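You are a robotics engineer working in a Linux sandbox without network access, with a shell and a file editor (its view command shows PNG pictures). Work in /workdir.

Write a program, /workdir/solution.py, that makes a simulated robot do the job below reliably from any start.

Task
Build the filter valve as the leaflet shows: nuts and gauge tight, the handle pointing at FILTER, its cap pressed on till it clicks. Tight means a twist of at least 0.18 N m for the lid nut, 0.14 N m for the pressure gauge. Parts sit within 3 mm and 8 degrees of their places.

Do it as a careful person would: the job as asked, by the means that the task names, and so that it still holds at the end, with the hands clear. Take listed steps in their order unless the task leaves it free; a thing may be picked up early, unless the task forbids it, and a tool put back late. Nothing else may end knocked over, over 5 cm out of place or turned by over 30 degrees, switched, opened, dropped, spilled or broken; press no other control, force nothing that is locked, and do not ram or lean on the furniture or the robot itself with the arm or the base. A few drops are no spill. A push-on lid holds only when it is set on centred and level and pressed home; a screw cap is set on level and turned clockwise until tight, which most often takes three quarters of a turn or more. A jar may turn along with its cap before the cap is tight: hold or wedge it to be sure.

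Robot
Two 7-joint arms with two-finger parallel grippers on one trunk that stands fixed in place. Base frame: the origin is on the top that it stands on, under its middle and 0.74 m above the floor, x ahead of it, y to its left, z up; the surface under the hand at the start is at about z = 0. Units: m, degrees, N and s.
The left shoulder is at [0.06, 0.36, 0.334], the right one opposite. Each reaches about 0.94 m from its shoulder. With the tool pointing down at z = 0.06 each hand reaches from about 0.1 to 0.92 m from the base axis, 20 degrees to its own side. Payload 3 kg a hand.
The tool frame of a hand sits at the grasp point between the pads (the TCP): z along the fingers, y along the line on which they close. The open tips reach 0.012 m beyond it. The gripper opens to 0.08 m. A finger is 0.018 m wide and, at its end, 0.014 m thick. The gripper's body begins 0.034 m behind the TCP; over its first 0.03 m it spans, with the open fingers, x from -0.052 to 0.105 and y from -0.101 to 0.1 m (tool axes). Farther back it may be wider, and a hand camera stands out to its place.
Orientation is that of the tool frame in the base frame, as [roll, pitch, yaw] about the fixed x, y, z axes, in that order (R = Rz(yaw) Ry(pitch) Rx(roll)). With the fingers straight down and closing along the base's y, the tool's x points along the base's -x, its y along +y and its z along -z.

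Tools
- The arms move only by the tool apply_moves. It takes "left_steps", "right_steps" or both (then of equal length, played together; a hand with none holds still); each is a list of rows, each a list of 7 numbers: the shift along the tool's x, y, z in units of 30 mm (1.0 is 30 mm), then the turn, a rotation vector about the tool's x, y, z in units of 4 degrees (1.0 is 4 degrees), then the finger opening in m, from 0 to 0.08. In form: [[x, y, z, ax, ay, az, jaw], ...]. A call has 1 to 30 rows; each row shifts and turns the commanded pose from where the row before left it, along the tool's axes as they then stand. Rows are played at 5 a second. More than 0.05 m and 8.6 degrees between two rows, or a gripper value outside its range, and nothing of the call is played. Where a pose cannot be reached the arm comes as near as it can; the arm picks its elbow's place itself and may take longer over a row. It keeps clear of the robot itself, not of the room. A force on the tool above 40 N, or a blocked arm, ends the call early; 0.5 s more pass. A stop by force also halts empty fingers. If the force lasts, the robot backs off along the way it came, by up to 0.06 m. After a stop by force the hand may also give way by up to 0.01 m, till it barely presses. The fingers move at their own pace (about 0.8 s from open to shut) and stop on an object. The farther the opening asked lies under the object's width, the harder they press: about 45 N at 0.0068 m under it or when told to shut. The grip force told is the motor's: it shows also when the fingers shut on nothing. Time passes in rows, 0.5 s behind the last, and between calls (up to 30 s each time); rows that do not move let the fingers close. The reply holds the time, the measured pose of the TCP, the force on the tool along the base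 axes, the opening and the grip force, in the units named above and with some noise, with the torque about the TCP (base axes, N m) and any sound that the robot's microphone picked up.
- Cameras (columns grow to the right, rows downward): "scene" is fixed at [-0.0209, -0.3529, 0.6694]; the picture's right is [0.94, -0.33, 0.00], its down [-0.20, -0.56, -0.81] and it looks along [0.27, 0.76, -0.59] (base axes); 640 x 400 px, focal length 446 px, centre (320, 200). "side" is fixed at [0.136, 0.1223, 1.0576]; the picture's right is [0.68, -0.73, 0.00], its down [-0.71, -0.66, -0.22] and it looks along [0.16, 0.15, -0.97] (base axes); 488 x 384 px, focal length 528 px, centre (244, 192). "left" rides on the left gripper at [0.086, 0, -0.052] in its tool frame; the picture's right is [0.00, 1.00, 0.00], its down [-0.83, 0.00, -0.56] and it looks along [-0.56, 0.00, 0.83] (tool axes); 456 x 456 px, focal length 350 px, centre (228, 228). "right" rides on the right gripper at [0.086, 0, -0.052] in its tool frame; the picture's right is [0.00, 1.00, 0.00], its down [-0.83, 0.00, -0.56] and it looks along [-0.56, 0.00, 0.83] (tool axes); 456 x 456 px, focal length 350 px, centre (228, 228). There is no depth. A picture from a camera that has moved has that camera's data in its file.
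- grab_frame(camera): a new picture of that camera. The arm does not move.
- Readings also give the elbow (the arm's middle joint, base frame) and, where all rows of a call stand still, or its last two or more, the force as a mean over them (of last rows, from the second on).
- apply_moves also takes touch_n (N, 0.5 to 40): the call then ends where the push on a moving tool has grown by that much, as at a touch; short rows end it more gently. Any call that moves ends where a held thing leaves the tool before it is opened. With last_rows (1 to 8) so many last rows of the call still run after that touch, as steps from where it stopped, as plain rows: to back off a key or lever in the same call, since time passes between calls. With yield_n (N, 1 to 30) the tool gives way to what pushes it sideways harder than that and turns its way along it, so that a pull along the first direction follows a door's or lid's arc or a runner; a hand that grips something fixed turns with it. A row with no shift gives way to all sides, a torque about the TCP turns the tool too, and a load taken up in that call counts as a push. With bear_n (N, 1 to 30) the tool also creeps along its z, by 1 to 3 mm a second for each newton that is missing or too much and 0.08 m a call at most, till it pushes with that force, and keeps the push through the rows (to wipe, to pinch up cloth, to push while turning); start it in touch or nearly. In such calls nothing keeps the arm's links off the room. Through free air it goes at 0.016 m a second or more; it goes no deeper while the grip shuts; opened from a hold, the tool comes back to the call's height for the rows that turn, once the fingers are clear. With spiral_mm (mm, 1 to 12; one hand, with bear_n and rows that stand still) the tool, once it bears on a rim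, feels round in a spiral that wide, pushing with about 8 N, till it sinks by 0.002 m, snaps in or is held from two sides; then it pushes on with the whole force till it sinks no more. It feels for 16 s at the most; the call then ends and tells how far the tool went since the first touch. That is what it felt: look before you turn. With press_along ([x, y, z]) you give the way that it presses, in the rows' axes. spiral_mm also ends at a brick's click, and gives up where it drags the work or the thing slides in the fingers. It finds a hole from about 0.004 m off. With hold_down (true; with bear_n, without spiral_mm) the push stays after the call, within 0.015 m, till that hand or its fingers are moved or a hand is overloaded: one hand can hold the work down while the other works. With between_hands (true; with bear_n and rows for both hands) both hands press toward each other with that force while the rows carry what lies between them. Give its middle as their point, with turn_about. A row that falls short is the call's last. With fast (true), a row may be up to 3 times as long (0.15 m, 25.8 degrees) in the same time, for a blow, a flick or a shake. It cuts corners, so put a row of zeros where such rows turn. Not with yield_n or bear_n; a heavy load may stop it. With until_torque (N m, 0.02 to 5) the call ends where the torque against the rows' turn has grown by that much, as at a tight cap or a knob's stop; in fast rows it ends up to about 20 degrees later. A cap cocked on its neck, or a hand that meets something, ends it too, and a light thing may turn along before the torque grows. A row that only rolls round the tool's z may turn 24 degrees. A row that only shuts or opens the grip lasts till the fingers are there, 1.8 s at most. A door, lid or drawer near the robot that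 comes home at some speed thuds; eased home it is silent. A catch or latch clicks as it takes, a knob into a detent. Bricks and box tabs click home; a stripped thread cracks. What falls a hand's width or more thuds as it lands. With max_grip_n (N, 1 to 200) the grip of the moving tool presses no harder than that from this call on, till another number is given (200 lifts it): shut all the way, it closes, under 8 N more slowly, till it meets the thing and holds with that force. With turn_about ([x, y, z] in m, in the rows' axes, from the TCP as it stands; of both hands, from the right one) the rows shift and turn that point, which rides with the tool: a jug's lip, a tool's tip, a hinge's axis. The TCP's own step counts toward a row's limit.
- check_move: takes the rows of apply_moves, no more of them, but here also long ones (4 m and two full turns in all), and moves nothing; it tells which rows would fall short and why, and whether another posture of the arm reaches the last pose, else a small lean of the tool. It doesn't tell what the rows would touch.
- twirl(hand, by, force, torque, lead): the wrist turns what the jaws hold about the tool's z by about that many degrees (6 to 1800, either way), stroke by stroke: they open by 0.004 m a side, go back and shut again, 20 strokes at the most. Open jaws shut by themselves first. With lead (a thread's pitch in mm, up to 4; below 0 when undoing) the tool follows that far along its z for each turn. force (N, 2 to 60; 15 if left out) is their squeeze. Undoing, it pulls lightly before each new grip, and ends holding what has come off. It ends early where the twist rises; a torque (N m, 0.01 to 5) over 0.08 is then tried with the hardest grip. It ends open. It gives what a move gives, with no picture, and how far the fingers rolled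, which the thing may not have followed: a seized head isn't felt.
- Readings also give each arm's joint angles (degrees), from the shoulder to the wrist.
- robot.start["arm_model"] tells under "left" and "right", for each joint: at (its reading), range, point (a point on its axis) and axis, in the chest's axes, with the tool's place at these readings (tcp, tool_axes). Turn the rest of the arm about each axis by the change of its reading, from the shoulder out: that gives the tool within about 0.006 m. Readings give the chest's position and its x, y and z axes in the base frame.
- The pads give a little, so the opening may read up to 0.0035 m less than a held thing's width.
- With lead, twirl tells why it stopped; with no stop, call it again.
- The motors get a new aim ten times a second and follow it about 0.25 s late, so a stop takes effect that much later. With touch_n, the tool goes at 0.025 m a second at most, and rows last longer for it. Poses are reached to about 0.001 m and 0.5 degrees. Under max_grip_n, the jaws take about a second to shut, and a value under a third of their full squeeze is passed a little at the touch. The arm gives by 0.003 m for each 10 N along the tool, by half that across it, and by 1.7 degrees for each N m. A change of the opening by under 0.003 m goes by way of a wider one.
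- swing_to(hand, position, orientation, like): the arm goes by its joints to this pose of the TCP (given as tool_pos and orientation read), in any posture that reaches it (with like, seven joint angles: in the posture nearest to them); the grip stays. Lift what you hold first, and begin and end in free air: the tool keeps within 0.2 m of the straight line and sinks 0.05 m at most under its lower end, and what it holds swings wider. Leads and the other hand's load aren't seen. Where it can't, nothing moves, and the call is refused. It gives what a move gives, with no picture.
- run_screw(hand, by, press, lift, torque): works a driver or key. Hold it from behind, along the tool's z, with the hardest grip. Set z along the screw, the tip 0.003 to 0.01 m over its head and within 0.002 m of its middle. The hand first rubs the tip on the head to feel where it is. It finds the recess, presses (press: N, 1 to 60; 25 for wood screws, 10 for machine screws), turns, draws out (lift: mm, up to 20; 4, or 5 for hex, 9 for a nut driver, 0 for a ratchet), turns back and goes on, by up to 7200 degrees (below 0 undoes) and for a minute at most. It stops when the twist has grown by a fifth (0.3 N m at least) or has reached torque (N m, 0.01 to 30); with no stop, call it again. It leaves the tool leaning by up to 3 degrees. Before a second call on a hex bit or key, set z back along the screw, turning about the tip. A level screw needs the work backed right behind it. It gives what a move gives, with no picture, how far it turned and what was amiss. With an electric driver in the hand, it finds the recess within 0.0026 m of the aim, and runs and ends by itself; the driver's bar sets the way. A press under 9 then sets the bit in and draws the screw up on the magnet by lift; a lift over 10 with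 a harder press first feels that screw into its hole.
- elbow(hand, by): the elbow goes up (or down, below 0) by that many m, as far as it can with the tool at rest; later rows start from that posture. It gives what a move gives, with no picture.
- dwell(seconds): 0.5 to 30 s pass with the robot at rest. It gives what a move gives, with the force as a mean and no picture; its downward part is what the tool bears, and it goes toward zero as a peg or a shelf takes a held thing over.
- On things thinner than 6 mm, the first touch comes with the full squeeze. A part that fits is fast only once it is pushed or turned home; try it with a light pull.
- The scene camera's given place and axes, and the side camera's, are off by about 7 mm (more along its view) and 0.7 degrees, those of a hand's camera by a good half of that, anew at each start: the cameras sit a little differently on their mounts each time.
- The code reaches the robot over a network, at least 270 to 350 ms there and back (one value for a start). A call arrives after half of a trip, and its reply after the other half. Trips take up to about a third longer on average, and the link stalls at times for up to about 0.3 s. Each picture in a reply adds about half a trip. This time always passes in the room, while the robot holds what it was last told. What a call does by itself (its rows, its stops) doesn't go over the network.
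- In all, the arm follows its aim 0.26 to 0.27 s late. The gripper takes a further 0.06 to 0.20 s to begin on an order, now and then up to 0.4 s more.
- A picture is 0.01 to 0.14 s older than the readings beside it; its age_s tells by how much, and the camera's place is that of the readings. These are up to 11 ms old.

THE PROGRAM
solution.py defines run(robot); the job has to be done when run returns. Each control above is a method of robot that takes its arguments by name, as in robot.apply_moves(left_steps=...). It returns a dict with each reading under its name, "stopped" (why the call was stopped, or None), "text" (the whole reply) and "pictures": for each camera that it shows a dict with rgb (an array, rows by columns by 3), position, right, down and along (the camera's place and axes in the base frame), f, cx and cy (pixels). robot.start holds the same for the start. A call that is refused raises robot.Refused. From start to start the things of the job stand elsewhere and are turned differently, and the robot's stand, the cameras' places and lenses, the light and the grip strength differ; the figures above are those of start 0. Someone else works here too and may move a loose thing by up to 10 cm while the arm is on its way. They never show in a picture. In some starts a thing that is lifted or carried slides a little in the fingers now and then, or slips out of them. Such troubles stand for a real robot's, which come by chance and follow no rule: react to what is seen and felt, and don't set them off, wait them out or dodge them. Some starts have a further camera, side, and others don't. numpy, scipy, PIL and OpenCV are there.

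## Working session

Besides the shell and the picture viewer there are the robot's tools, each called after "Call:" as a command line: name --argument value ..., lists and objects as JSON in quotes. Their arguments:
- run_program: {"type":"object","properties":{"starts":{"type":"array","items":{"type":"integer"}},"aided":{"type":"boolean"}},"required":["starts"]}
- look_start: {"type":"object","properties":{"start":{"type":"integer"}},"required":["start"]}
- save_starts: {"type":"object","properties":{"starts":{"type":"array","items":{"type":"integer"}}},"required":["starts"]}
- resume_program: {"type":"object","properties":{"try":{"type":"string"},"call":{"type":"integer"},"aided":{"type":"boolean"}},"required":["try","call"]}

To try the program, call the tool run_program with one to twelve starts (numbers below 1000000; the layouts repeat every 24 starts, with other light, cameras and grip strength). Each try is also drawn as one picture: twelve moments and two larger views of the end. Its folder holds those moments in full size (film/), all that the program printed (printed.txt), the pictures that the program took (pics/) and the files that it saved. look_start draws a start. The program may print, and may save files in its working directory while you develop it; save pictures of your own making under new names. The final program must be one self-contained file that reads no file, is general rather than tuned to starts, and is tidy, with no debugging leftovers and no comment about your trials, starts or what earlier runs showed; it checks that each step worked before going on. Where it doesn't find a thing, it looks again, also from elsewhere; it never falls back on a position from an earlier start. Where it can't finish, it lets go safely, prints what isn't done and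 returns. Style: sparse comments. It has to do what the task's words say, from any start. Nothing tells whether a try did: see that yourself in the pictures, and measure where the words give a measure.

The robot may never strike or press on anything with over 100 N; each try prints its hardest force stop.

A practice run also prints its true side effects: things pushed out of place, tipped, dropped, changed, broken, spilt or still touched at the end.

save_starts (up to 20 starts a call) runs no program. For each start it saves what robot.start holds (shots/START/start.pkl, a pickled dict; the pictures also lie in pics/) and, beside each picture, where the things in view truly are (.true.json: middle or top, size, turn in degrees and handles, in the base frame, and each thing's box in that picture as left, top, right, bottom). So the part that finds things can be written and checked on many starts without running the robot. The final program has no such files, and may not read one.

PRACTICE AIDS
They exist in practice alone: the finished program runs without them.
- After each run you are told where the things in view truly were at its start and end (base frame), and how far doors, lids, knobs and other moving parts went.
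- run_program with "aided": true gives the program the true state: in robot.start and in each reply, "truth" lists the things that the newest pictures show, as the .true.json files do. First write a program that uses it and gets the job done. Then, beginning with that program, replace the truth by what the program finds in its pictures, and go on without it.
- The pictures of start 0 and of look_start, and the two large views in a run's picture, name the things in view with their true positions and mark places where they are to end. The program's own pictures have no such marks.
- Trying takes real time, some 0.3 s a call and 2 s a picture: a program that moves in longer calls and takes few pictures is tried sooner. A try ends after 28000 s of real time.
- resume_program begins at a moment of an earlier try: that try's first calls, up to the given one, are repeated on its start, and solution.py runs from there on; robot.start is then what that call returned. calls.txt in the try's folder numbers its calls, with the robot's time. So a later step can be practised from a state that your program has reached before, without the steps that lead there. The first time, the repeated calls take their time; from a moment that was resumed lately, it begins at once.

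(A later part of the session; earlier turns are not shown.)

```bash
cd /workdir; cat src/30_vision.py src/35_find.py src/37_fallen.py
```

```text
# ---------------------------------------------------------------- measuring in pictures

CAMERA_AT = np.array([0.0866, 0.0, -0.0524])
CAMERA_ALONG = np.array([-0.562, 0.0, 0.827])


def ramp(value, zero, one):
    return np.clip((value - zero) / (one - zero), 0, 1)


class Shot:
    """A picture of the hand camera; `mount` is the shared correction of its given place (mm, degrees)."""

    def __init__(self, picture, mount, gap):
        self.rgb, self.mount, self.gap = np.asarray(picture["rgb"]), mount, gap
        self.image = cv2.GaussianBlur((self.rgb / 255.0).astype(np.float32) ** 0.7, (0, 0), 0.7)
        self.f, self.centre = picture["f"], np.array([picture["cx"], picture["cy"]]) - 0.5
        u, _, vt = np.linalg.svd(np.array([picture["right"], picture["down"], picture["along"]], float).T)
        self.given = np.array(picture["position"], float), u @ vt
        right = np.array([0.0, 1.0, 0.0])
        axes = self.given[1] @ np.array([right, np.cross(CAMERA_ALONG, right), CAMERA_ALONG])
        self.tool = self.given[0] - axes @ CAMERA_AT, axes

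    def camera(self):
        eye, axes = self.given
        return eye + axes @ self.mount[:3] / 1000, axes @ from_rotvec(self.mount[3:])

    def project(self, points):
        eye, axes = self.camera()
        seen = (points - eye) @ axes
        return seen[..., :2] / np.maximum(seen[..., 2:], 1e-3) * self.f + self.centre

    def on_level(self, pixels, z):
        eye, axes = self.camera()
        xy = (np.asarray(pixels, float) - self.centre) / self.f
        rays = np.concatenate([xy, np.ones(xy.shape[:-1] + (1,))], -1) @ axes.T
        return eye + rays * ((z - eye[2]) / np.minimum(rays[..., 2], -1e-3))[..., None]

    def sample(self, pixels, image=None):
        pixels = np.asarray(pixels, np.float32)
        return cv2.remap(self.image if image is None else image, pixels[..., 0], pixels[..., 1],
                         cv2.INTER_LINEAR, borderMode=cv2.BORDER_REPLICATE)

    @cached_property
    def colours(self):
        """How much each pixel is of each colour, judged against the mat round it."""
        log = np.log(cv2.GaussianBlur(self.rgb.astype(np.float32), (0, 0), 0.7) + 6)
        green, warm, light = log[..., 1] - (log[..., 0] + log[..., 2]) / 2, log[..., 0] - log[..., 2], log.mean(2)
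        sure = (green > 0.07) & (abs(warm - 0.05) < 0.3)
        if sure.sum() > 2000:
            green, warm = green - np.median(green[sure]) + 0.125, warm - np.median(warm[sure])
        plain = ramp(abs(warm), 0.3, 0.17)
        mat, grey = plain * ramp(green, 0.055, 0.095), plain * ramp(green, 0.095, 0.055)
        light -= ndimage.uniform_filter(light * mat, 101) / (ndimage.uniform_filter(mat, 101) + 1e-4)
        found = {"white": plain * ramp(green, 0.12, 0.08) * ramp(light, 0.15, 0.35), "dark": grey * ramp(light, 0.4, 0.2),
                 "red": ramp(warm, 0.25, 0.45) * ramp(green, 0.05, -0.04), "blue": ramp(warm, -0.25, -0.45),
                 "yellow": ramp(warm, 0.3, 0.5) * ramp(green, 0.04, 0.11), "brass": ramp(warm, 0.05, 0.25),
                 "mat": mat * ramp(light, 0.45, 0.3), "grey": ramp(green, 0.11, 0.06) * ramp(light, -0.3, 0.0) * plain}
        found["dull"] = np.maximum(plain * ramp(light, 0.4, 0.2), ramp(light, -0.2, -0.5))
        found["lit mat"] = found["mat"] * ramp(light, -0.3, -0.1)
        found["other"] = plain * np.maximum(grey, ramp(abs(light), 0.15, 0.4))
        return found

    @cached_property
    def open_view(self):
        """A picture that is 1 where the table can be seen past the fingers."""
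        pixels = np.stack(np.meshgrid(*map(np.arange, self.rgb.shape[1::-1])), -1)
        return self.shows(self.on_level(pixels.reshape(-1, 2), 0.0)).reshape(pixels.shape[:2]).astype(np.float32)

    def shows(self, points, others=()):
        """Which points lie in the picture and behind neither a finger nor one of the other parts."""
        pixels = self.project(points)
        clear = ((pixels > 5) & (pixels < np.array(self.rgb.shape[1::-1]) - 6)).all(-1)
        eye = self.camera()[0]
        origin, axes = self.tool
        start, run = (eye - origin) @ axes, (points - eye) @ axes + 1e-12
        for side in (-1, 1):
            for half, inner, outer, back, front in ((0.0105, -0.0005, 0.017, -0.013, 0.0135),
                                                    (0.0125, 0.003, 0.032, -0.05, -0.008)):
                corners = np.array([[-half, side * (self.gap / 2 + inner), back],
                                    [half, side * (self.gap / 2 + outer), front]])
                cuts = (corners[:, None] - start) / run
                clear &= cuts.min(0).max(-1) > np.minimum(cuts.max(0).min(-1), 1.0)
        for other in others:
            clear &= ~hidden((points - other.p) @ other.R, (eye - other.p) @ other.R, other.shape.solids, 0.002)
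        return clear


def hidden(points, eye, solids, grow):
    """Whether the line of sight to each point passes through an upright cylinder."""
    run = (eye - points)[:, None]
    off = points[:, None, :2] - solids[:, :2]
    a, b = (run[..., :2] ** 2).sum(-1) + 1e-12, (off * run[..., :2]).sum(-1)
    root = b * b - a * ((off ** 2).sum(-1) - (solids[:, 2] + grow) ** 2)
    half = np.sqrt(np.maximum(root, 0))
    low, high = [(z - points[:, None, 2]) / run[..., 2] for z in (solids[:, 3] - grow, solids[:, 4] + grow)]
    enter = np.maximum(np.maximum((-b - half) / a, np.minimum(low, high)), 0)
    return ((root > 0) & (enter < np.minimum((-b + half) / a, np.maximum(low, high)))).any(1)


def visible_edges(shot, part, others=()):
    """The part's edge points in view (own frame), their pixels and the edges' normals in the picture."""
    eye = (shot.camera()[0] - part.p) @ part.R
    points, tangents = part.shape.edges(eye)
    keep = ~hidden(points, eye, part.shape.opaque, -0.0007) & shot.shows(part.p + points @ part.R.T, others)
    points, tangents = points[keep], tangents[keep]
    pixels = shot.project(part.p + points @ part.R.T)
    along = shot.project(part.p + (points + 1e-4 * tangents) @ part.R.T) - pixels
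    return points, pixels, along[:, ::-1] * [1, -1] / (np.linalg.norm(along, axis=1, keepdims=True) + 1e-12)


def find_edges(shot, pixels, normals, reach):
    """Offset and strength of the likeliest edge within `reach` pixels along each normal."""
    steps = np.arange(-reach - 1, reach + 1.01, 0.25)
    profile = shot.sample(pixels[:, None] + normals[:, None] * steps[:, None])
    slope = np.linalg.norm(profile[:, 4:] - profile[:, :-4], axis=2)
    slope = ndimage.gaussian_filter1d(slope, 1.0, axis=1, mode="nearest")
    steps = steps[3:-3]
    before, middle, after = slope[:, :-2], slope[:, 1:-1], slope[:, 2:]
    peaks = np.where((middle >= after) & (middle > before), middle, 0)
    best = np.arange(len(pixels)), np.argmax(peaks * np.exp(-0.5 * (steps / reach) ** 2), 1)
    bend = np.minimum(before[best] - 2 * middle[best] + after[best], -1e-9)
    return steps[best[1]] + np.clip(0.125 * (before[best] - after[best]) / bend, -0.25, 0.25), peaks[best]


def square(span, step, axes=np.eye(3)[:2]):
    ticks = np.arange(-int(span / step), int(span / step) + 1) * step
    return np.stack(np.meshgrid(ticks, ticks), -1).reshape(-1, 2) @ axes


def search(shot, part, shifts, turns=(np.eye(3),), others=(), pivot=0.0):
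    """Shift the part, and turn it about a point of its axis, to where its edges best match the picture."""
    p, R = part.p, part.R
    step = np.linalg.norm(shifts[1] - shifts[0]) * shot.f / np.linalg.norm(shot.given[0] - p)
    soft = cv2.GaussianBlur(shot.image, (0, 0), max(0.5, 0.4 * step))
    best = (-1.0, p, R)
    for change in turns:
        part.R = R @ change
        part.p = p + pivot * (R - part.R)[:, 2]
        points, _, normals = visible_edges(shot, part, others)
        if len(points) < 12:
            continue
        thin = slice(None, None, 1 + len(points) // 260)
        pixels = shot.project(part.p + shifts[:, None] + points[thin] @ part.R.T)
        across, along = (np.linalg.norm(shot.sample(pixels + way, soft) - shot.sample(pixels - way, soft), axis=2)
                         for way in (normals[thin], normals[thin, ::-1] * [1, -1]))
        score = np.sqrt(np.clip(across - 1.5 * along, 0, 0.25)).mean(1)
        if score.max() > best[0]:
            best = (score.max(), part.p + shifts[score.argmax()], part.R)
    _, part.p, part.R = best


def fit(shots, part, free, others=(), reaches=(3, 2, 1.5, 1.2), frame=None, calibrate=False):
    """Refine the part's pose on its edges. `free` lists shifts (0-2) and turns (3-5) along `frame`'s axes.

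    Returns the share of edge points that lie on an edge in the pictures."""
    frame = np.eye(3) if frame is None else frame
    free, mount = list(free), shots[0].mount
    p, R, first_mount = part.p, part.R, mount.copy()

    def place(x):
        change = np.zeros(6)
        change[free] = x[:len(free)]
        part.p, part.R = p + frame @ change[:3] / 1000, from_rotvec(frame @ change[3:]) @ R
        if calibrate:
            mount[:] = first_mount + x[len(free):]

    def misses(x):
        place(x)
        return np.concatenate([((shot.project(part.p + points @ part.R.T) - goals) * normals).sum(1)
                               for shot, points, goals, normals in marks])

    x = np.zeros(len(free) + 6 * calibrate)
    for reach in reaches:
        marks, strengths = [], []
        for shot in shots:
            points, pixels, normals = visible_edges(shot, part, others)
            if len(points):
                offsets, strength = find_edges(shot, pixels, normals, reach)
                marks.append((shot, points, pixels + normals * offsets[:, None], normals))
                strengths.append(strength)
        if sum(map(len, strengths)) < 12:
            return 0.0
        trust = np.clip((np.concatenate(strengths) - 0.012) / 0.035, 0, 1)
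        miss = misses(x)
        J = np.stack([(misses(x + 0.01 * e) - miss) / 0.01 for e in np.eye(len(x))], 1)
        move = np.zeros(len(x))
        for _ in range(5):
            weight = trust / (1 + ((miss + J @ move) / (reach / 3)) ** 2)
            move = -np.linalg.solve(J.T @ (weight[:, None] * J) + 0.05 * np.eye(len(x)), J.T @ (weight * miss))
        x += move
        miss = misses(x)
    return float(np.mean((abs(miss) < 0.9) * trust))


def fit_mount(shots, body):
    """Find the camera's true place on the hand, and the body's pose, from several views of the body."""
    mount, p, R, points = shots[0].mount, body.p, body.R, body.shape.points[::6]

    def misses(x):
        body.p, body.R, mount[:] = p + [x[0] / 1000, x[1] / 1000, 0], turn(2, x[2]) @ R, x[3:]
        off = np.array([shot.project(body.p + points @ body.R.T) for shot in shots]) - goals
        return np.r_[off.ravel(), mount / [4, 4, 4, 0.4, 0.4, 0.4]]

    goals = []
    for shot in shots:
        seen = Part("body", p, heading(R[:, 0]))
        search(shot, seen, np.vstack([square(0.021, 0.0015) + [0, 0, z] for z in (0, -0.007, 0.007)]), turn(2, [-2, 0, 2]))
        fit([shot], seen, [0, 1, 2, 5], reaches=(4, 3, 2, 1.5))
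        goals.append(shot.project(seen.p + points @ seen.R.T))
    misses(optimize.least_squares(misses, np.r_[0, 0, 0, mount], loss="soft_l1").x)
    return fit(shots, body, body.freedom, calibrate=True, reaches=(4, 3, 2, 1.5, 1.2, 1.2))


# ---------------------------------------------------------------- finding things

COUNTS = {"body": 1, "lid": 1, "rotor": 1, "gasket": 1, "handle": 1, "gauge": 1, "collar": 1, "seat": 2, "cap": 1,
          "nut": 4, "spring": 1}

# Rings round a part's axis (radii and height in mm) and the colour that each has from above.
LOOKS = {
    "body": [("dark", 0, 58, 55), ("mat", 115, 125, 55)],
    "lid": [("dark", 0, 58, 14), ("mat", 66, 76, 14)],
    "rotor": [("white", 18, 48, 8), ("mat", 56, 66, 8)],
    "gasket": [("red", 48.5, 52, 5), ("mat", 58, 66, 5)],
    "handle": [("blue", 10.5, 13.5, 18), ("dull", 0, 4, 18), ("mat", 22, 32, 18)],
    "gauge": [("white", 0, 8, 30), ("white", 8, 17, 30), ("mat", 27, 35, 30)],
    "collar": [("white", 11, 19, 8), ("dull", 0, 5, 8), ("mat", 25, 31, 8)],
    "seat": [("yellow", 11, 15.5, 8), ("dull", 0, 5, 8), ("mat", 21, 27, 8)],
    "cap": [("red", 0, 10, 11), ("mat", 17, 24, 11)],
    "nut": [("grey", 7.5, 10.5, 16), ("brass", 0, 5.5, 16), ("mat", 18, 25, 16)],
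    "spring": [("other", 10, 15, 12), ("dull", 0, 8, 12), ("mat", 21, 27, 12)],
}


def likely_places(shot, kind, step=0.002):
    """Places where the picture has the part's colours, with a score from 0 to 1."""
    ticks = np.arange(-0.3, 0.3, step)
    plane = np.stack(np.meshgrid(ticks, ticks, [0.0]), -1)[:, :, 0] + shot.on_level(shot.centre, 0.0)
    score = 1.0
    for colour, inner, outer, z in LOOKS[kind]:
        pixels = shot.project(plane + [0, 0, z / 1000])
        seen = shot.sample(pixels, shot.open_view)
        reach = np.arange(-outer // 2, outer // 2 + 2) * step * 1000
        radius = np.hypot(*np.meshgrid(reach[abs(reach) <= outer], reach[abs(reach) <= outer]))
        band = ((radius >= inner) & (radius <= outer)).astype(np.float32)
        share, part = (cv2.filter2D(m, -1, band / band.sum()) for m in (seen, seen * shot.sample(pixels, shot.colours[colour])))
        score = score * part / np.maximum(share, 0.6 if colour == "mat" else 0.9)
    peaks = (score > 0.2) & (score == ndimage.maximum_filter(score, 15))
    return sorted(zip(score[peaks], plane[peaks]), key=lambda peak: -peak[0])


def settle(shot, part, span, others=()):
    """Match a part of any turn near its supposed place; returns the quality of the fit."""
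    if part.kind != "handle":
        search(shot, part, square(span, max(0.001, span / 30)), others=others)
        fit([shot], part, [0, 1], others)
    if part.kind in PERIODS:
        turns = np.arange(0, PERIODS[part.kind], 30 if part.kind == "spring" else 2.5)
        solids = part.shape.solids
        tops = (solids[:, None, [0, 1, 4]] + 0.7 * solids[:, None, 2:3] * unit(np.arange(0, 360, 45))).reshape(-1, 3)
        tops = part.p + tops @ (part.R @ turn(2, turns)).transpose(0, 2, 1)
        bare = np.where(shot.shows(tops.reshape(-1, 3)).reshape(len(turns), -1),
                        shot.sample(shot.project(tops), shot.colours["mat"]), 0.1).mean(1)
        turns = turns[bare < bare.min() + 0.04] if part.kind in ("body", "lid", "handle") else turns
        search(shot, part, square(span if part.kind == "handle" else 0.0015, 0.0015), turn(2, turns), others)
    return fit([shot], part, part.freedom, others)


def sightings(shot, kinds):
    """Parts that a picture from above seems to show, each with a score from its colours and its edges."""
    found = []
    for kind in kinds:
        for score, place in likely_places(shot, kind)[:COUNTS[kind] + 2]:
            part = Part(kind, place)
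            part.score = score * settle(shot, part, 0.014 if kind in ("body", "lid") else 0.003)
            found.append(part)
    return found


def choose(candidates, wanted, chosen=()):
    """Add the best candidates of each kind that do not overlap what is already chosen."""
    chosen = list(chosen)
    for part in sorted(candidates, key=lambda part: -part.score):
        taken = np.vstack([c.cylinders() for c in chosen] + [np.zeros((0, 5))])
        free = np.linalg.norm(taken[:, :2] - part.p[:2], axis=1) > taken[:, 2] + 0.6 * part.shape.solids[0, 2]
        if free.all() and part.score > 0.25 and sum(c.kind == part.kind for c in chosen) < wanted[part.kind]:
            chosen.append(part)
    return chosen


def obstacle_heights(shots, parts, grid, cell):
    """Heights of whatever else stands on the table: the leaflet slopes away, the rest is taken as upright."""
    def seen(colour):
        return np.max([shot.sample(shot.project(grid), shot.open_view * cv2.blur(shot.colours[colour], (5, 5)))
                       for shot in shots], axis=0)

    def patches(colour, size):
        return ndimage.binary_dilation(ndimage.binary_opening(seen(colour) > 0.6, np.ones((size, size))), np.ones((11, 5)))

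    free = (seen("mat") > 0.5) | (grid[..., 0] < 0.2)
    for x, y, r, _, top in (cylinder for part in parts for cylinder in part.cylinders()):
        free |= np.hypot(grid[..., 0] - x, grid[..., 1] - y) < r + 0.006 + 0.2 * top
    taken = ndimage.binary_opening(~free, np.ones((2, 2)))
    along = grid[..., 0] - np.maximum.accumulate(np.where(taken, -1.0, grid[..., 0]), axis=0)
    bulk = ndimage.maximum_filter(ndimage.distance_transform_edt(taken) * cell, 13)
    leaflet = patches("grey", 2) & ~patches("brass", 7)
    upright = np.where(bulk < 0.04, 1.5 * bulk + 0.01, 0.125 * ~leaflet)
    return np.where(taken, np.clip(np.maximum(1.4 * along, upright), 0, 0.27), 0)


# ---------------------------------------------------------------- parts that have fallen

OWN_COLOURS = {"gasket": "red", "cap": "red", "seat": "yellow", "handle": "blue"}
# The tilts at which a part can come to rest; rings and the spring are the same either way up.
STANCES = {"nut": (0, 90, 180), "gauge": (0, 90, 180), "cap": (0, 90), "seat": (0, 90), "collar": (0, 90), "spring": (0, 90),
           "rotor": (0, 118), "lid": (0, 134), "gasket": (0, 166), "handle": (0,)}


def silhouette(shot, parts, corner=0, size=None):
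    mask = np.zeros(size or shot.rgb.shape[:2], np.uint8)
    for part in parts:
        for pixels in shot.project(part.p + part.shape.cans @ part.R.T) - corner:
            cv2.fillConvexPoly(mask, cv2.convexHull(np.int32(16 * pixels.clip(-2000, 2000))), 1, shift=4)
    return mask


def evidence(shot, kind, known):
    """For each pixel, from 1 where it may show an unaccounted part of this kind to -1 where the mat shows."""
    colours = shot.colours
    own = colours[OWN_COLOURS[kind]] if kind in OWN_COLOURS else 1 - colours["mat"] - colours["red"] - colours["blue"]
    alike = [part for part in known if kind not in OWN_COLOURS or OWN_COLOURS.get(part.kind) == OWN_COLOURS[kind]]
    own = own.clip(0, 1) * shot.open_view * (cv2.dilate(silhouette(shot, alike), np.ones((7, 7))) == 0)
    solid = ndimage.binary_fill_holes(ndimage.binary_closing(own > 0.5, iterations=2 + 3 * (kind == "spring")))
    against = (0.25 + 0.75 * colours["lit mat"]) * (0.4 if kind in ("gauge", "spring") else 1)
    return np.where(ndimage.binary_erosion(solid), 1, own - (1 - own) * against).astype(np.float32)


def suspects(shot, kind, known):
    """Places where something of the part's size and colour lies apart from everything else."""
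    shape, scale = SHAPES[kind], shot.f / np.linalg.norm(shot.on_level(shot.centre, 0.0) - shot.given[0])
    own = (evidence(shot, kind, known) > 0.3).astype(np.float32)
    reach = 1.15 * scale * shape.size
    ticks = np.arange(-int(reach) - 7, int(reach) + 8)
    radius = np.hypot(*np.meshgrid(ticks, ticks))
    area = scale ** 2 * (2 * shape.solids[:, 2] * (shape.solids[:, 4] - shape.solids[:, 3])).sum()
    core = cv2.filter2D(own, -1, np.clip(1 - (radius / reach) ** 2, 0, 1).astype(np.float32)) / min(area, reach ** 2)
    band = ((radius > reach) & (radius < reach + 7)).astype(np.float32)
    score = np.tanh(core) - 2 * cv2.filter2D(own, -1, band / band.sum())
    rows, columns = np.nonzero((score > 0.3) & (score == ndimage.maximum_filter(score, int(2 * reach))))
    return shot.on_level(np.c_[columns, rows], shape.centre[2])


class Outlines:
    """Matches a part of any attitude to its outlines in several pictures of a place."""

    def __init__(self, shots, kind, place, known):
        self.part, self.views = Part(kind, place), []
        self.size = self.part.shape.size
        ray = (shots[0].given[0] - place) / (shots[0].given[0] - place)[2]
        heights = np.arange(-0.012, 0.13, 0.004)
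        grid = place + square(0.012 + self.size / 4, 0.003) + heights[:, None, None] * ray
        maps, votes = [evidence(shot, kind, known) for shot in shots], -4 * heights[:, None]
        for shot, weights in zip(shots, maps):
            blur = 0.5 * self.size * shot.f / np.linalg.norm(shot.given[0] - place)
            votes = votes + shot.sample(shot.project(grid), cv2.GaussianBlur(weights.clip(0, 1), (0, 0), blur))
        self.centre = grid.reshape(-1, 3)[votes.argmax()]
        for shot, weights in zip(shots, maps):
            reach = 1.8 * self.size * shot.f / np.linalg.norm(shot.given[0] - self.centre)
            low, high = (np.int32(shot.project(self.centre) + way * reach).clip(0, weights.shape[::-1]) for way in (-1, 1))
            if (high > low).all():
                self.views.append((shot, low, weights[low[1]:high[1], low[0]:high[0]]))

    def masks(self, middle, R):
        self.part.p, self.part.R = middle - R @ self.part.shape.centre, R
        return [(silhouette(shot, [self.part], corner, weights.shape), weights) for shot, corner, weights in self.views]

    def score(self, middle, R, resting):
        """How well a pose fits, with the part on the table or at least not in it."""
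        lowest = middle[2] + ((self.part.shape.hull - self.part.shape.centre) @ R[2]).min()
        middle = middle - [0, 0, lowest if resting else min(lowest, 0)]
        return sum(weights[mask > 0].sum() for mask, weights in self.masks(middle, R)), middle, R

    def refine(self, best, free):
        for step in (0.2, 0.1, 0.05, 0.02):
            moves = [(step * self.size * way[:3], from_rotvec(100 * step * way[3:])) for way in [*np.eye(6)[free], *-np.eye(6)[free]]]
            for _ in range(8):
                before = best[0]
                for shift, spin in moves:
                    best = max(best, self.score(best[1] + shift, spin @ best[2], 2 not in free), key=itemgetter(0))
                if best[0] == before:
                    break
        return best

    def match(self):
        """The best fitting part; its score is the share of its outlines that the pictures fill and do not overrun."""
        found, handicap = [], 0.03 * sum(weights.clip(0, 1)[mask > 0].sum() for mask, weights in self.masks(self.centre, np.eye(3)))
        for tilt in STANCES[self.part.kind]:
            spins = range(0, 360, 45) if self.part.kind == "lid" and tilt else [0]
            attitudes = [turn(2, yaw) @ turn(1, tilt) @ turn(2, spin) for yaw in range(0, 360, 20) for spin in spins]
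            for rank, free in enumerate(([0, 1, 5], [0, 1, 2, 5])):
                starts = sorted((self.score(self.centre, R, not rank) for R in attitudes), key=itemgetter(0))
                for start in starts[-5 if tilt or self.part.kind == "handle" else -1:]:
                    match = self.refine(start, free)
                    found.append((match[0] - 2 * rank * handicap, match))
        for _, start in sorted(found, key=itemgetter(0))[-2:]:
            match = self.refine(start, list(range(6)))
            found.append((match[0] - 3 * handicap, match))
        score, middle, R = max(found, key=itemgetter(0))[1]
        masks = self.masks(middle, R)
        overrun = sum(weights[cv2.dilate(mask, np.ones((11, 11))) > cv2.dilate(mask, np.ones((3, 3)))].clip(0, 1).sum()
                      for mask, weights in masks)
        self.part.score = (score - overrun) / (1 + sum(mask.sum() for mask, _ in masks))
        return self.part


def unevenness(shot, cap):
    """How much the red varies over the end taken for the cap's top; the open end shows its hole."""
    face = square(0.0095, 0.0005)
    face = face[np.linalg.norm(face, axis=1) < 0.0095]
    colour = shot.sample(shot.project(cap.p + (face + [0, 0, cap.shape.height]) @ cap.R.T)[None])[0] ** 3
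    red, plane = np.log(np.maximum(colour[:, 0] - colour[:, 1], 1e-4)) / 3, face + [0, 0, 1]
    return np.ptp(np.percentile(red - plane @ np.linalg.lstsq(plane, red, rcond=None)[0], [3, 97]))
```

```bash
cd /workdir; cat src/50_look.py
```

```text
# ---------------------------------------------------------------- keeping track of the table

LOOKOUTS = np.array([(0.12, 0.7), (0.4, 0.72), (0.42, 0.42), (0.42, 0.12), (0.4, -0.18), (0.16, -0.14), (0.17, 0.12)])
SECOND_LOOKOUTS = np.array([(0.3, -0.35), (0.3, -0.05), (0.5, 0.27), (0.3, 0.27), (0.3, 0.56), (0.5, 0.57),
                            (0.3, 0.9), (0.0, 0.6)])
ALL_YAWS = np.arange(0, 360, 10)


class Lookout:
    def __init__(self, robot):
        state = dict(robot.start)
        self.room = Room()
        self.arm, self.helper = (Arm(robot, hand, state, self.room) for hand in ("left", "right"))
        self.arm.other, self.helper.other = self.helper, self.arm
        self.body, self.middle, self.fitted = None, None, {}
        self.held = self.hold = self.width = self.sure = self.looks = self.hemmed = None
        self.last_seen = {}

    def loose(self, kind=None):
        return [part for part in self.room.parts if part is not self.body and kind in (None, part.kind)]

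    def wanted(self):
        """How many parts of each kind should still be lying on the table."""
        used = [kind for kind, _ in self.fitted.values()] + ["body"] + ([self.held.kind] if self.held else [])
        return {kind: count - used.count(kind) for kind, count in COUNTS.items()}

    def view(self, target, distance, yaws, leans):
        """Take a picture of a place from the handiest of the given directions."""
        options = [Option([(target - R @ (CAMERA_AT + distance * CAMERA_ALONG), R)], 0.4 * rank)
                   for rank, lean in enumerate(leans) for R in tool_axes(yaws, lean)]
        self.arm.approach(options, self.arm.gap, floor=0.03)
        self.arm.move(*self.arm.aim)
        return self.arm.shot()

    def overviews(self, places, height=0.43):
        for x, y in places:
            try:
                yield self.view(np.array([x, y, 0.0]), height, ALL_YAWS[::2], (-34, -24, -14))
            except OutOfReach:
                continue

    def map_obstacles(self, shots):
        self.room.set_heights(obstacle_heights(shots, self.room.parts, self.room.grid, self.room.CELL))
        self.room.find_wall()

    def survey(self):
        """Find the body, calibrate the hand camera on it, then find the other parts and the obstacles."""
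        shots, seen = [], []
        for places in (LOOKOUTS, SECOND_LOOKOUTS):
            new = list(self.overviews(places))
            shots, seen = shots + new, seen + [part for shot in new for part in sightings(shot, ("body", "lid"))]
            self.map_obstacles(shots)
            if any(self.calibrate(part) for part in choose(seen, {"body": 2, "lid": 1}) if part.kind == "body"):
                break
        else:
            raise Trouble("the valve body was not found")
        self.room.parts, self.middle = [self.body], self.body.p
        self.take_stock(shots)
        ends = [end(self.room.parts, key=lambda part: part.p[1]).p[:2] for end in (min, max)]
        new = list(self.overviews([xy for xy in ends if not LOOKOUTS[:, 1].min() - 0.05 < xy[1] < LOOKOUTS[:, 1].max() + 0.05]))
        self.take_stock(new)
        self.map_obstacles(shots + new)

    def calibrate(self, body):
        """Correct the hand camera's given place from several views of the body; tells whether they fit."""
        shots = []
        for yaw, lean, distance, aside in ((180, -34, 0.26, 0), (180, 0, 0.21, 0.05), (270, 0, 0.21, -0.05),
                                           (0, 0, 0.21, 0.05), (90, 0, 0.21, -0.05)):
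            yaws = yaw + np.arange(-30, 31, 15) if shots else ALL_YAWS[::2]
            try:
                shots.append(self.view(body.at(z=60) + aside * unit(yaw + 90), distance, yaws, (lean, lean - 10)))
            except OutOfReach:
                continue
            if len(shots) == 1:
                settle(shots[0], body, 0.11)
        quality = len(shots) > 2 and fit_mount(shots, body)
        note("calibrated", self.arm.mount, body.p, body.yaw, quality)
        if quality > 0.62:
            self.body = body
            return True
        self.arm.mount[:] = 0
        return False

    def take_stock(self, shots, kinds=COUNTS):
        """Bring the list of upright loose parts up to date; those far from the rest are likely a neighbour's."""
        wanted, seen = self.wanted(), []
        kept = [self.body] + [part for part in self.loose() if part.kind not in kinds or not part.upright or part.p[2]]
        for shot in shots:
            for part in self.loose():
                if shot.shows(part.p + part.shape.radius * unit(ALL_YAWS[::4]), [self.body]).all():
                    part.score = min(part.score, 0.3)
            seen += sightings(shot, [kind for kind in kinds if wanted[kind]])
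        for part in seen:
            part.score /= 1 + (np.linalg.norm(part.p - self.middle) / 0.7) ** 8
        self.room.parts = choose([part for part in self.loose() if part not in kept] + seen, wanted, kept)

    def lacks(self, kind):
        return len(self.loose(kind)) < self.wanted()[kind]

    def find_missing(self, needed=None):
        """Find again whatever has been lost sight of, and a part that is needed now."""
        for kind in COUNTS:
            if kind == "body" and kind in self.last_seen:
                self.find_body()
            elif kind in (needed, *self.last_seen) and self.lacks(kind):
                self.find(kind, self.last_seen.get(kind, []))
            self.last_seen.pop(kind, None)

    def known(self):
        """The parts on the table, and one by one those on the body."""
        fitted = [Part(kind, (0, 0)) for kind, _ in self.fitted.values()]
        for part, (_, at) in zip(fitted, self.fitted.values()):
            part.p, part.R = self.body.at(*at), self.body.R
        return self.room.parts + fitted

    def find(self, kind, last_seen):
        """Look for a missing part round where it was last seen, then over the whole table."""
        near = [p[:2] + offset for offset in ((0, 0), (0.06, 0.1), (-0.06, -0.1)) for p in last_seen]
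        inspected = []
        for shot in self.overviews(near + [*LOOKOUTS, *SECOND_LOOKOUTS]):
            self.take_stock([shot], [other for other in COUNTS if not self.lacks(other)])
            upright = choose(sightings(shot, [kind]), COUNTS, self.room.parts)[len(self.room.parts):]
            places = [part.p + part.shape.centre * [0, 0, 1] for part in upright] + [
                place for place in suspects(shot, kind, self.known()) if self.room.clearance(place, self.room.parts) > -0.004]
            for place in sorted(places, key=lambda place: np.linalg.norm(place - (last_seen or [self.middle])[0])):
                if sum(np.linalg.norm(place - other) < 0.025 for other in inspected) < 2:
                    inspected.append(place)
                    self.inspect(kind, place, shot)
                if not self.lacks(kind):
                    return
        raise Missing(f"the {kind} was not found")

    def side_views(self, place, distance, yaws):
        for yaw in yaws:
            with suppress(OutOfReach):
                yield self.view(place, distance, yaw + np.arange(-40, 41, 20), (0, -14, 14, -30))

    def inspect(self, kind, place, overview):
        """Look at a place from three sides; if the part lies there, in whatever attitude, enter it in the room."""
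        part, known = Part(kind, place), self.known()
        shots = list(self.side_views(place, 0.155 + 1.3 * part.shape.size, heading(self.arm.pose[1][:, 0]) + np.arange(0, 360, 120)))
        if not shots:
            return
        settle(shots[0], part, 0.4 * part.shape.size + 0.005, self.room.parts)
        part.score = fit(shots + [overview], part, part.freedom, self.room.parts)
        note("inspected", kind, place, len(shots), "edges", part.score)
        if part.score < 0.52:
            part = Outlines([overview] + shots, kind, place, known).match()
            note("  outlines", part.p + part.R @ part.shape.centre, "axis", part.R[:, 2], part.score)
            if part.score < 0.5:
                return
            if part.upright:
                settle(shots[0], part, 0.004)
                fit(shots, part, part.freedom + [2] * int(part.p[2] > 0.003))
        if kind == "cap":
            if abs(part.R[2, 2]) < 0.8:
                shots = list(self.side_views(part.at(z=6), 0.16, [heading(part.R[:, 2])]))
            note("  cap", [round(float(unevenness(shot, part)), 3) for shot in shots])
            if shots and min(unevenness(shot, part) for shot in shots) > 0.14:
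                part.reverse()
        elif kind in ("seat", "collar", "spring") and part.R[2, 2] < 0:
            part.reverse()
        self.room.add(part)

    def find_body(self):
        place = self.body.p, self.body.R
        for shot in self.overviews([place[0][:2] + offset for offset in ((0, 0), (0, 0.08), (0, -0.08), (-0.08, 0))], 0.4):
            quality = settle(shot, self.body, 0.12, [self.held_at(shot.tool)] if self.held else [])
            note("looked for the body", self.body.p, self.body.yaw, quality)
            if quality > 0.45:
                return
            self.body.p, self.body.R = place
        raise Missing("the valve body was not found")

    def held_at(self, tool):
        """The held part, set to where the hand has it at this pose."""
        p, R = tool
        self.held.p, self.held.R = p + R @ self.hold[0], R @ self.hold[1]
        return self.held

    def measure_body(self, shot):
        """Match the body near where it was, and farther off if that does not fit well."""
        body, others = self.body, [self.held_at(shot.tool)] if self.held else []
        place, best = (body.p, body.R), (0.0, body.p, body.R)
        for span, step, swing in ((0.003, 0.001, 2), (0.015, 0.0015, 16)):
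            body.p, body.R = place
            search(shot, body, square(span, step), turn(2, np.arange(-swing, swing + 1, 1000 * step)), others)
            best = max(best, (fit([shot], body, body.freedom, others), body.p, body.R), key=lambda match: match[0])
            if best[0] > 0.62:
                break
        quality, body.p, body.R = best
        note("body", (body.p - place[0])[:2] * 1000, wrap(body.yaw - heading(place[1][:, 0])), quality)
        if quality < (0.33 if np.linalg.norm(body.p - place[0]) < 0.003 else 0.42):
            body.p, body.R = place
            raise BodyMoved("the body is not where it was")

    def record(self, name, kind=None, at=None):
        """Enter a part as fitted to the body, or with no `kind` strike it out."""
        self.fitted.pop(name, None)
        if kind:
            self.fitted[name] = kind, at
        self.body.shape = Assembly(self.fitted.values())

    def seen_on_body(self, shot, kind, at):
        """The height (mm) and turn at which a part shows on its place of the body, and the quality of that match."""
        part = Part(kind, (0, 0), self.body.yaw)
        part.p = self.body.at(*at)
        turns = {"spring": np.arange(0, 360, 30), "handle": np.arange(-20, 21, 1)}.get(kind, [0])
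        search(shot, part, np.arange(-8, 8.1, 0.5)[:, None] * [0, 0, 0.001], turn(2, turns))
        quality = fit([shot], part, [2, 5] if kind in PERIODS else [2])
        note("seen", kind, "at", 1000 * part.p[2], "for", float(at[2]), wrap(part.yaw - self.body.yaw), quality)
        return 1000 * part.p[2], wrap(part.yaw - self.body.yaw), quality

    def confirm(self, name, shot=None, leeway=None):
        """See that a fitted part is in its place, from further sides if need be; returns its height and turn."""
        kind, at = self.fitted[name]
        leeway = leeway or {"spring": 8, "seat": 4.5, "rotor": 3}.get(kind, 2.2)
        for aside in (0, 120, 120):
            least = 0.38 if shot is None else 0.27
            if shot is None:
                yaws = heading(self.arm.pose[1][:, 0]) + aside + np.arange(-60, 61, 20)
                shot = self.view(self.body.at(*at), 0.19, yaws, (-10, -25))
            self.measure_body(shot)
            height, twist, quality = self.seen_on_body(shot, kind, at)
            if quality > least and abs(height - at[2]) < leeway:
                return height, twist
            shot = None
        self.record(name)
        self.last_seen[kind] = [self.body.at(*at)]
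        raise Trouble(f"the {kind} is not in its place")
```

```bash
cd /workdir; cat src/55_hands.py
```

```text
# ---------------------------------------------------------------- picking and placing

# In mm: width between the pads, height of the TCP and of the pads' contact over the foot, lowest fingertip height.
Grasp = namedtuple("Grasp", "width height contact lowest")
GRASPS = {"gasket": Grasp(22, 18.6, 11.5, 6.2), "rotor": Grasp(10.5, 88, 85, 1.2), "seat": Grasp(34.6, 13.4, 4.5, 1.2),
          "spring": Grasp(29.4, 15, 10, 1.2), "lid": Grasp(49, 55, 49, 1.2), "nut": Grasp(24.6, 15, 9, 1.2),
          "gauge": Grasp(42, 26, 21, 1.2), "collar": Grasp(42.6, 13.4, 4.5, 1.2), "handle": Grasp(30, 15, 10, 1.2),
          "cap": Grasp(24.6, 13.4, 6.5, 1.2)}
STEM_GRASP = Grasp(15, 73, 68, 1.2)
LEANS = (0, -10, 10, -20, 20, 26, -30, -40, -50)
PLAY = 0.012
KEYED = ("gasket", "rotor", "lid", "handle")


def grasp_poses(part, grasp, R, opening, shift=0.0):
    """Hover and grip poses for the given tool axes; `shift` sets the pads back from the part's middle."""
    p = part.at(z=grasp.contact) - (grasp.height - grasp.contact) / 1000 * R[:, 2] - shift * R[:, 2] * [1, 1, 0]
    p[2] = max(p[2], grasp.lowest / 1000 - (finger_points(opening) @ R[2]).min())
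    return descent(p, R, 0.035 if part.kind == "rotor" else 0.06)


class Handler(Lookout):
    def proper_grasps(self, part, opening):
        """Grasps from straight above, from which the part can be fitted."""
        yaws = part.yaw + np.array([90, 270]) if part.kind in ("rotor", "handle") else np.arange(0, 360, 15)
        costs = np.zeros(len(yaws))
        if part.kind in ("lid", "handle"):
            there = self.body.at(z=200)
            slacks = [self.arm.kin.slack(self.arm.kin.postures(there, R)).min(1).max(initial=0)
                      for R in tool_axes(yaws - part.yaw + self.body.yaw)]
            costs = 3 * np.clip(1 - np.array(slacks) / 30, 0, 1) ** 2
        grasp = GRASPS[part.kind]
        return [Option(grasp_poses(part, grasp, R, opening), cost, (grasp, True)) for R, cost in zip(tool_axes(yaws), costs)]

    def makeshift_grasps(self, part, opening):
        """Grasps for a part that lies awkwardly, good only for standing it up elsewhere."""
        grasp, axis, options = STEM_GRASP if part.kind == "rotor" else GRASPS[part.kind], part.R[:, 2], []
        yaws = heading(part.R[:, 1]) + np.array([0, 180]) if part.kind == "handle" else heading(axis) + np.arange(0, 360, 15)
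        for lean in LEANS:
            for R in tool_axes(yaws, lean):
                x, y, z = axis @ R
                if abs(y) > 0.4:
                    continue
                standing_lean = np.degrees(np.arctan2(-x, -z))
                shortfall = max(standing_lean - (50 if grasp is STEM_GRASP else 24), -50 - standing_lean, 0)
                for shift in (0, 0.004) if abs(lean) > 25 and part.upright else (0,):
                    poses = grasp_poses(part, grasp, R, opening, shift)
                    if part.upright or distance((poses[1][0] + PALM @ R.T - part.p) @ part.R, part.shape.solids, 0.01).min() > 0.005:
                        cost = 3 + abs(lean) / 20 + 6 * abs(y) + shortfall / 6 + 300 * shift
                        options.append(Option(poses, cost, (grasp, False)))
        return options

    def grasps(self, part):
        """All ways to grip a loose part, and the opening for them."""
        opening = max(GRASPS[part.kind].width, STEM_GRASP.width) / 1000 + PLAY + 0.006 * (not part.upright)
        return self.makeshift_grasps(part, opening) + (self.proper_grasps(part, opening) if part.upright else []), opening

    def pick(self, part):
        """Grip and lift a loose part."""
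        arm, kind, (options, opening) = self.arm, part.kind, self.grasps(part)
        ((hover, _), (p, R)), _, (grasp, proper) = arm.approach(options, opening, skip=[part])
        back = np.linalg.norm(hover - p)
        if part.upright:
            p, R = self.aim_at(part, p, R, kind == "handle" or (kind == "rotor" and proper))
        arm.move(p - 0.03 * R[:, 2], R, jaw=opening)
        if arm.line(p - (arm.pose[0] - arm.aim[0]) * [1, 1, 0], step=0.005, touch_n=5):
            if np.linalg.norm(arm.pose[0] - p) > 0.002:
                raise Misplaced(part, "the fingers met something")
        place, axes = arm.pose
        arm.grip(0.0)
        note("gripped", kind, proper, arm.gap * 1000, arm.read("gripper_force"), arm.read("ft_force"), "tilt", np.degrees(np.arccos(-R[2, 2])))
        if abs(arm.gap * 1000 - grasp.width) > (4 if proper else 6):
            raise Misplaced(part, f"the fingers did not close on the {kind} as they should")
        held_axes = axes.T @ part.R
        if not part.upright:
            held_axes = from_rotvec(np.degrees(held_axes[1, 2]) * np.cross([0, 1, 0], held_axes[:, 2])) @ held_axes
        contact = axes.T @ (part.at(z=grasp.contact) - place) * [1, 0, 1]
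        self.carry(part, contact - held_axes[:, 2] * grasp.contact / 1000, held_axes, grasp.width)
        if proper:
            self.learn_hold(arm.shot())
        arm.draw_back(back)

    def aim_at(self, part, p, R, follow_turn):
        """Measure the part from the hovering hand, and correct the grip pose for it."""
        self.arm.grip(0.08)
        place, yaw = part.p, part.yaw
        quality = settle(self.arm.shot(), part, 0.009, [self.body])
        note("located", part.kind, part.p, part.yaw, quality, "moved", (part.p - place)[:2] * 1000, wrap(part.yaw - yaw, PERIODS.get(part.kind, 1)))
        if quality < 0.35:
            part.p = place
            raise Misplaced(part, f"the {part.kind} has been moved")
        spin = wrap(part.yaw - yaw, PERIODS[part.kind]) if follow_turn else 0.0
        if abs(spin) > 10:
            raise Trouble(f"the {part.kind} has been turned")
        return part.p + turn(2, spin) @ (p - place), turn(2, spin) @ R

    def carry(self, part, offset, axes, width):
        self.held, self.hold, self.width = part, (offset, axes), width
        self.sure, self.looks = part.upright, None
        self.room.parts.remove(part)
        self.arm.load, self.arm.upward = offset + part.shape.footprint @ axes.T, axes[:, 2]

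    def empty_hand(self):
        self.held, self.arm.load = None, np.zeros((0, 3))

    def rakes(self, handle):
        """Ways to set the closed fingers down behind the handle's shaft and draw it away from the back of the table."""
        outline, options = handle.at(z=9) + handle.shape.footprint @ handle.R.T, []
        side = 180 + wrap(handle.yaw, 180)
        if self.room.clearance(handle.at(z=45) - 0.1 * unit(side), self.room.parts) > 0.02:
            return options
        for length in (0.04, 0.065, 0.09):
            pull = length * unit(side)
            if self.room.clearance(outline + np.linspace(0.4, 1.1, 5)[:, None, None] * pull, [handle], 0.01).min() < 0.005:
                continue
            for lean in (10, 20, 30, 40):
                axes = tool_axes(side, lean)
                behind = handle.at(y=44, z=18) - 0.0098 * unit(side) - 0.0125 * axes[:, 0]
                p = behind + axes[:, 2] * ((0.007 - (behind + 0.009 * axes[:, 0])[2]) / axes[2, 2] - 0.012)
                # The last stretch down is felt for, and so left out of the poses that have to be clear.
                options += [Option(descent(p - 0.02 * R[:, 2], R, 0.045) + [(p + pull / 2, R), (p + pull, R)],
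                                   abs(lean - 15) / 20 - 40 * length, pull) for R in (axes, axes @ turn(2, 180))]
        return options

    def rake(self, handle):
        """Draw the handle out into the open."""
        arm = self.arm
        (_, (p, R), *_), _, pull = arm.approach(self.rakes(handle), 0.004, skip=[handle])
        p, R = self.aim_at(handle, p, R, True)
        arm.move(p - 0.02 * R[:, 2], R, jaw=0.004)
        perched = arm.line(p + 0.02 * R[:, 2] - (arm.pose[0] - arm.aim[0]) * [1, 1, 0], step=0.004, touch_n=4)
        self.room.parts.remove(handle)
        self.last_seen["handle"] = [handle.p + pull]
        note("raking", arm.pose[0], arm.read("ft_force"), pull, np.degrees(np.arccos(-R[2, 2])))
        arm.line(arm.aim[0] + pull, step=0.0031, ease=False, **({"bear_n": 4} if perched else {"touch_n": 10}))
        note("raked", arm.pose[0], arm.read("ft_force"))
        arm.move(arm.aim[0] + [0, 0, 0.05])
        arm.grip(0.08)

    def pick_any(self, kind):
        """Pick the handiest part of a kind; if a neighbour hems it in, that one is put elsewhere first."""
        for part in sorted(self.loose(kind), key=lambda part: np.linalg.norm(part.p - self.body.p)):
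            try:
                return self.pick(part)
            except OutOfReach:
                if self.held:
                    raise
        if kind == "handle" and part.upright:
            with suppress(OutOfReach):
                return self.rake(part)
        others = [other for other in self.room.parts if other is not part]
        hand = part.p + np.vstack([reach * unit(ALL_YAWS[::3]) + [0, 0, z] for reach, z in ((0.03, 0.005), (0.07, 0.05))])
        gaps = [distance((hand - other.p) @ other.R, other.shape.solids, 0.1).min() for other in others]
        if min(gaps) > 0.02 or others[np.argmin(gaps)] is self.body:
            self.hemmed = part
            raise OutOfReach(f"the {kind} cannot be reached")
        self.pick(others[np.argmin(gaps)])

    def take(self, kind):
        """Get a part of this kind properly into the hand."""
        for _ in range(8):
            if self.held and self.held.kind == kind and self.looks:
                return
            if self.held:
                self.set_aside()
            self.find_missing(kind)
            self.pick_any(kind)
        raise Trouble(f"the {kind} cannot be taken upright")

    def resting_grip(self):
        """Tool axes and height that set the held part down as upright as the table allows, or else on its side."""
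        offset, axes = self.hold
        hand, hull = np.vstack([PALM, finger_points(self.arm.gap + PLAY)]), offset + self.held.shape.hull @ axes.T
        for tilt in np.outer(np.r_[0:37:3, 90:121:3], [1, -1]).ravel():
            R = from_rotvec(tilt * axes[1]) @ axes.T
            lowest_hand, lowest_part = (hand @ R[2]).min() - 0.001, (hull @ R[2]).min()
            if R[2, 2] < -0.62 and lowest_hand > lowest_part - 0.003:
                return R, -min(lowest_hand, lowest_part)
        return tool_axes(0), -min((hull @ tool_axes(0)[2]).min(), -0.013)

    def set_aside(self):
        """Put the held part down where the upright hand can take it."""
        arm, part = self.arm, self.held
        axes, height = self.resting_grip()
        spots = self.room.grid[::3, ::3].reshape(-1, 3)
        reach = np.linalg.norm((spots - arm.kin.shoulder)[:, :2], axis=1)
        spots, reach = (a[(reach > 0.27) & (reach < 0.6) & (spots[:, 0] > 0.14)] for a in (spots, reach))
        room = np.minimum(self.room.clearance(spots + [0, 0, 0.004]) - part.shape.radius,
                          self.room.clearance(spots + [0, 0, 0.05]) - 0.07)
        cost = (3 * np.clip(1 - room / 0.05, 0, 2) ** 2 + np.linalg.norm(spots - arm.pose[0], axis=1)
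                + 10 * np.maximum(0.33 - reach, 0) + 10 * np.maximum(0.2 - spots[:, 0], 0))
        options = []
        for k in [k for k in np.argsort(cost) if room[k] > 0.006][:16]:
            for R in turn(2, ALL_YAWS[::2]) @ axes:
                p = self.tool_for(spots[k], R) * [1, 1, 0] + [0, 0, height]
                options.append(Option([(p + [0, 0, 0.04], R), (p, R)], cost[k]))
        arm.approach(options, arm.gap + PLAY)
        self.put_down()

    def put_down(self):
        """Lower the held part on to the table and let go of it."""
        arm, part = self.arm, self.held
        for height, step, touch in ((0.006, 0.008, 5), (-0.003, 0.001, 3)):
            self.held_at(arm.pose)
            drop = (part.p[2] + part.shape.hull @ part.R[2]).min() - height
            if drop > 0.001 and arm.line(arm.aim[0] - [0, 0, drop], step=step, ease=step > 0.001, touch_n=touch):
                break
        self.check_grip()
        self.held_at(arm.pose)
        note("put down", part.kind, part.p * 1000, part.R[2, 2])
        if self.sure:
            part.p, part.R = part.p * [1, 1, 0], turn(2, part.yaw)
            self.room.parts.append(part)
        else:
            self.last_seen[part.kind] = [part.p]
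        self.let_go(0.05)

    def let_go(self, rise):
        self.arm.grip(min(self.arm.gap + PLAY, 0.08))
        self.empty_hand()
        self.arm.draw_back(rise)

    def seen_slide(self, shot, slides, spins):
        """How far the held part shows out along the fingers, its axes there and the quality of the match."""
        part, R = self.held_at(shot.tool), shot.tool[1]
        start = part.p
        search(shot, part, np.outer(slides, R[:, 2]) / 1000, turn(2, spins if part.kind in PERIODS else [0]))
        quality = fit([shot], part, [1, 2] + [4] * (part.kind == "handle") + [5] * (part.kind in PERIODS), frame=R)
        return (part.p - start) @ R[:, 2], R.T @ part.R, quality

    def learn_hold(self, shot):
        """Remember how the part shows in the fingers while it still stands on the table."""
        offset, axes = self.hold
        spins = np.arange(-180, 180, 15) if self.held.kind == "spring" else [0]
        slide, seen, quality = self.seen_slide(shot, [-0.5, 0, 0.5], spins)
        self.hold = offset, axes @ turn(2, heading((axes.T @ seen)[:, 0]))
        self.looks = np.clip(slide, -0.001, 0.001), quality
        note("hold", self.held.kind, offset * 1000, "seen", slide * 1000, rotvec(seen @ axes.T).round(1), quality)

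    def check_hold(self, shot):
        """Follow the part if it has slid in the fingers."""
        (offset, axes), (bias, usual) = self.hold, self.looks
        spins = np.arange(-30, 31, 15) if self.held.kind == "spring" else np.arange(-4, 5, 2)
        slide, seen, quality = self.seen_slide(shot, np.arange(-3, 12.1, 0.4), spins)
        twist = rotvec(seen @ axes.T)
        note("slid", self.held.kind, (slide - bias) * 1000, twist.round(1), quality, usual)
        if quality < 0.55 * usual:
            self.sure, self.looks = False, None
            raise Trouble(f"the {self.held.kind} does not sit in the fingers as it should")
        self.hold = (offset + [0, 0, (slide - bias) * (abs(slide - bias) > 0.0008)],
                     from_rotvec(twist * [0, abs(twist[1]) > 1.5, 1]) @ axes)

    def check_grip(self):
        if self.arm.gap * 1000 < 0.6 * self.width:
            raise Trouble(f"the {self.held.kind} slipped out of the fingers")

    def tool_for(self, foot, R):
        return foot - R @ self.hold[0]

    def foot_height(self):
        p, R = self.arm.pose
        return 1000 * (p + R @ self.hold[0])[2]

    def level(self, R):
        """The tool's axes nearest to R in which the held part is upright and turned like the body."""
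        axes = R @ self.hold[1]
        yaw = heading((axes[:, 0] + np.cross(axes[:, 1], [0, 0, 1])))
        if self.held.kind in KEYED:
            yaw += wrap(self.body.yaw - yaw, PERIODS[self.held.kind])
        return turn(2, yaw) @ self.hold[1].T

    def bring(self, kind, spot, entry, final, sweep=0):
        """Hover with a part over a spot of the body, turned like the body; returns the tool's axes."""
        self.take(kind)
        arm, body = self.arm, self.body
        yaws = body.yaw + np.arange(0, 360, PERIODS[kind]) if kind in KEYED else ALL_YAWS
        options = [Option(stroke_poses(self.tool_for(body.at(*spot, final), R), R, (entry - final + 24) / 1000, sweep))
                   for R in turn(2, yaws) @ self.hold[1].T]
        R = arm.approach(options, arm.gap + PLAY, skip=[body] * (not sweep)).poses[0][1]
        arm.move(*arm.aim)
        shot = arm.shot()
        self.check_grip()
        self.check_hold(shot)
        self.measure_body(shot)
        return self.level(R)

    def lower(self, spot, R, gates, final, press):
        """Lower the held part over `spot`, slowly at the heights where it has to enter; tells whether it touched."""
        arm, lag = self.arm, np.zeros(3)
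        stages = [(gates[0] + 13, 3), (gates[0] + 5, 2)]
        for gate in gates:
            stages += [(gate + 3, 3), (gate - 3, 1)]
        stages += [(final + 2.5, 3), (final - 5, 1)] if press else [(final, 3)]
        for z, step in stages:
            if self.foot_height() < z + 2.2:
                continue
            goal = self.tool_for(self.body.at(*spot, z), R)
            stopped = arm.line(goal - lag, R, step=step / 1000, ease=False, touch_n=8)
            note("  down", float(z), self.foot_height(), ((arm.pose[0] - goal) * 1000)[:2].round(1), arm.read("ft_force"), bool(stopped))
            if stopped:
                self.check_grip()
                return True
            lag = 0.5 * (arm.pose[0] - arm.aim[0]) * [1, 1, 0]
        return False

    def bear(self, R, angles=(0, 0, 0, 0), **how):
        """Bear on the held part, turning it by the given angles; tells whether it sank."""
        arm, before = self.arm, self.foot_height()
        foot = arm.aim[0] + arm.aim[1] @ self.hold[0]
        stops = [(self.tool_for(foot, axes), axes, arm.jaw) for axes in turn(2, angles) @ R]
        arm.call("apply_moves", **arm.rows(stops), **how)
        arm.aim = arm.pose
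        note("  bore", str(how), float(angles[-1]), before, self.foot_height(), (arm.pose[0] + arm.pose[1] @ self.hold[0] - foot)[:2] * 1000, rotvec(arm.pose[1] @ R.T).round(1), arm.read("ft_force"))
        self.check_grip()
        return self.foot_height() < before - 1.2

    def coax(self, R, keyed):
        """Get a stuck part to sink, by giving way or by turning it to and fro."""
        return self.bear(R, bear_n=8, yield_n=2) or keyed and any(
            self.bear(R, np.linspace(first, last, abs(last - first) + 1), bear_n=3)
            for first, last in ((0, 3), (3, -3), (-3, 7), (7, -7), (-7, 14), (14, -14), (-14, 0)))

    def insert(self, spot, R, gates, final, press=True):
        """Lower the held part till it rests at `final` mm, or with no `press` till it is there in free air."""
        arm, kind = self.arm, self.held.kind
        home = final + (1.5 if kind in ("nut", "gauge") else 2.5)
        for _ in range(4):
            if not self.lower(spot, R, gates, final, press) and press:
                raise Trouble(f"the {kind} met nothing where it should rest")
            if self.foot_height() > home:
                self.check_hold(arm.shot())
            if self.foot_height() > home:
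                if not self.coax(R, kind in ("gasket", "lid", "handle") and self.foot_height() < gates[0] - 4):
                    break
                self.body.p = self.body.p + (self.held_at(arm.pose).p - self.body.at(*spot)) * [1, 1, 0]
                R = turn(2, rotvec(arm.pose[1] @ R.T)[2]) @ R
            if self.foot_height() < home:
                return R
        raise Trouble(f"the {kind} did not go into its place")

    def stand_off(self, height):
        """Let go, rise till the TCP is `height` mm over the table and take a picture."""
        self.let_go(height / 1000 - self.arm.aim[0][2])
        self.arm.grip(0.08)
        return self.arm.shot()


def stroke_poses(p, R, back, sweep):
    """Down to a place, and there clockwise through `sweep` degrees."""
    return [(p + [0, 0, back], R)] + [(p, turn(2, -angle) @ R) for angle in np.arange(0, sweep + 1, 30)]
```

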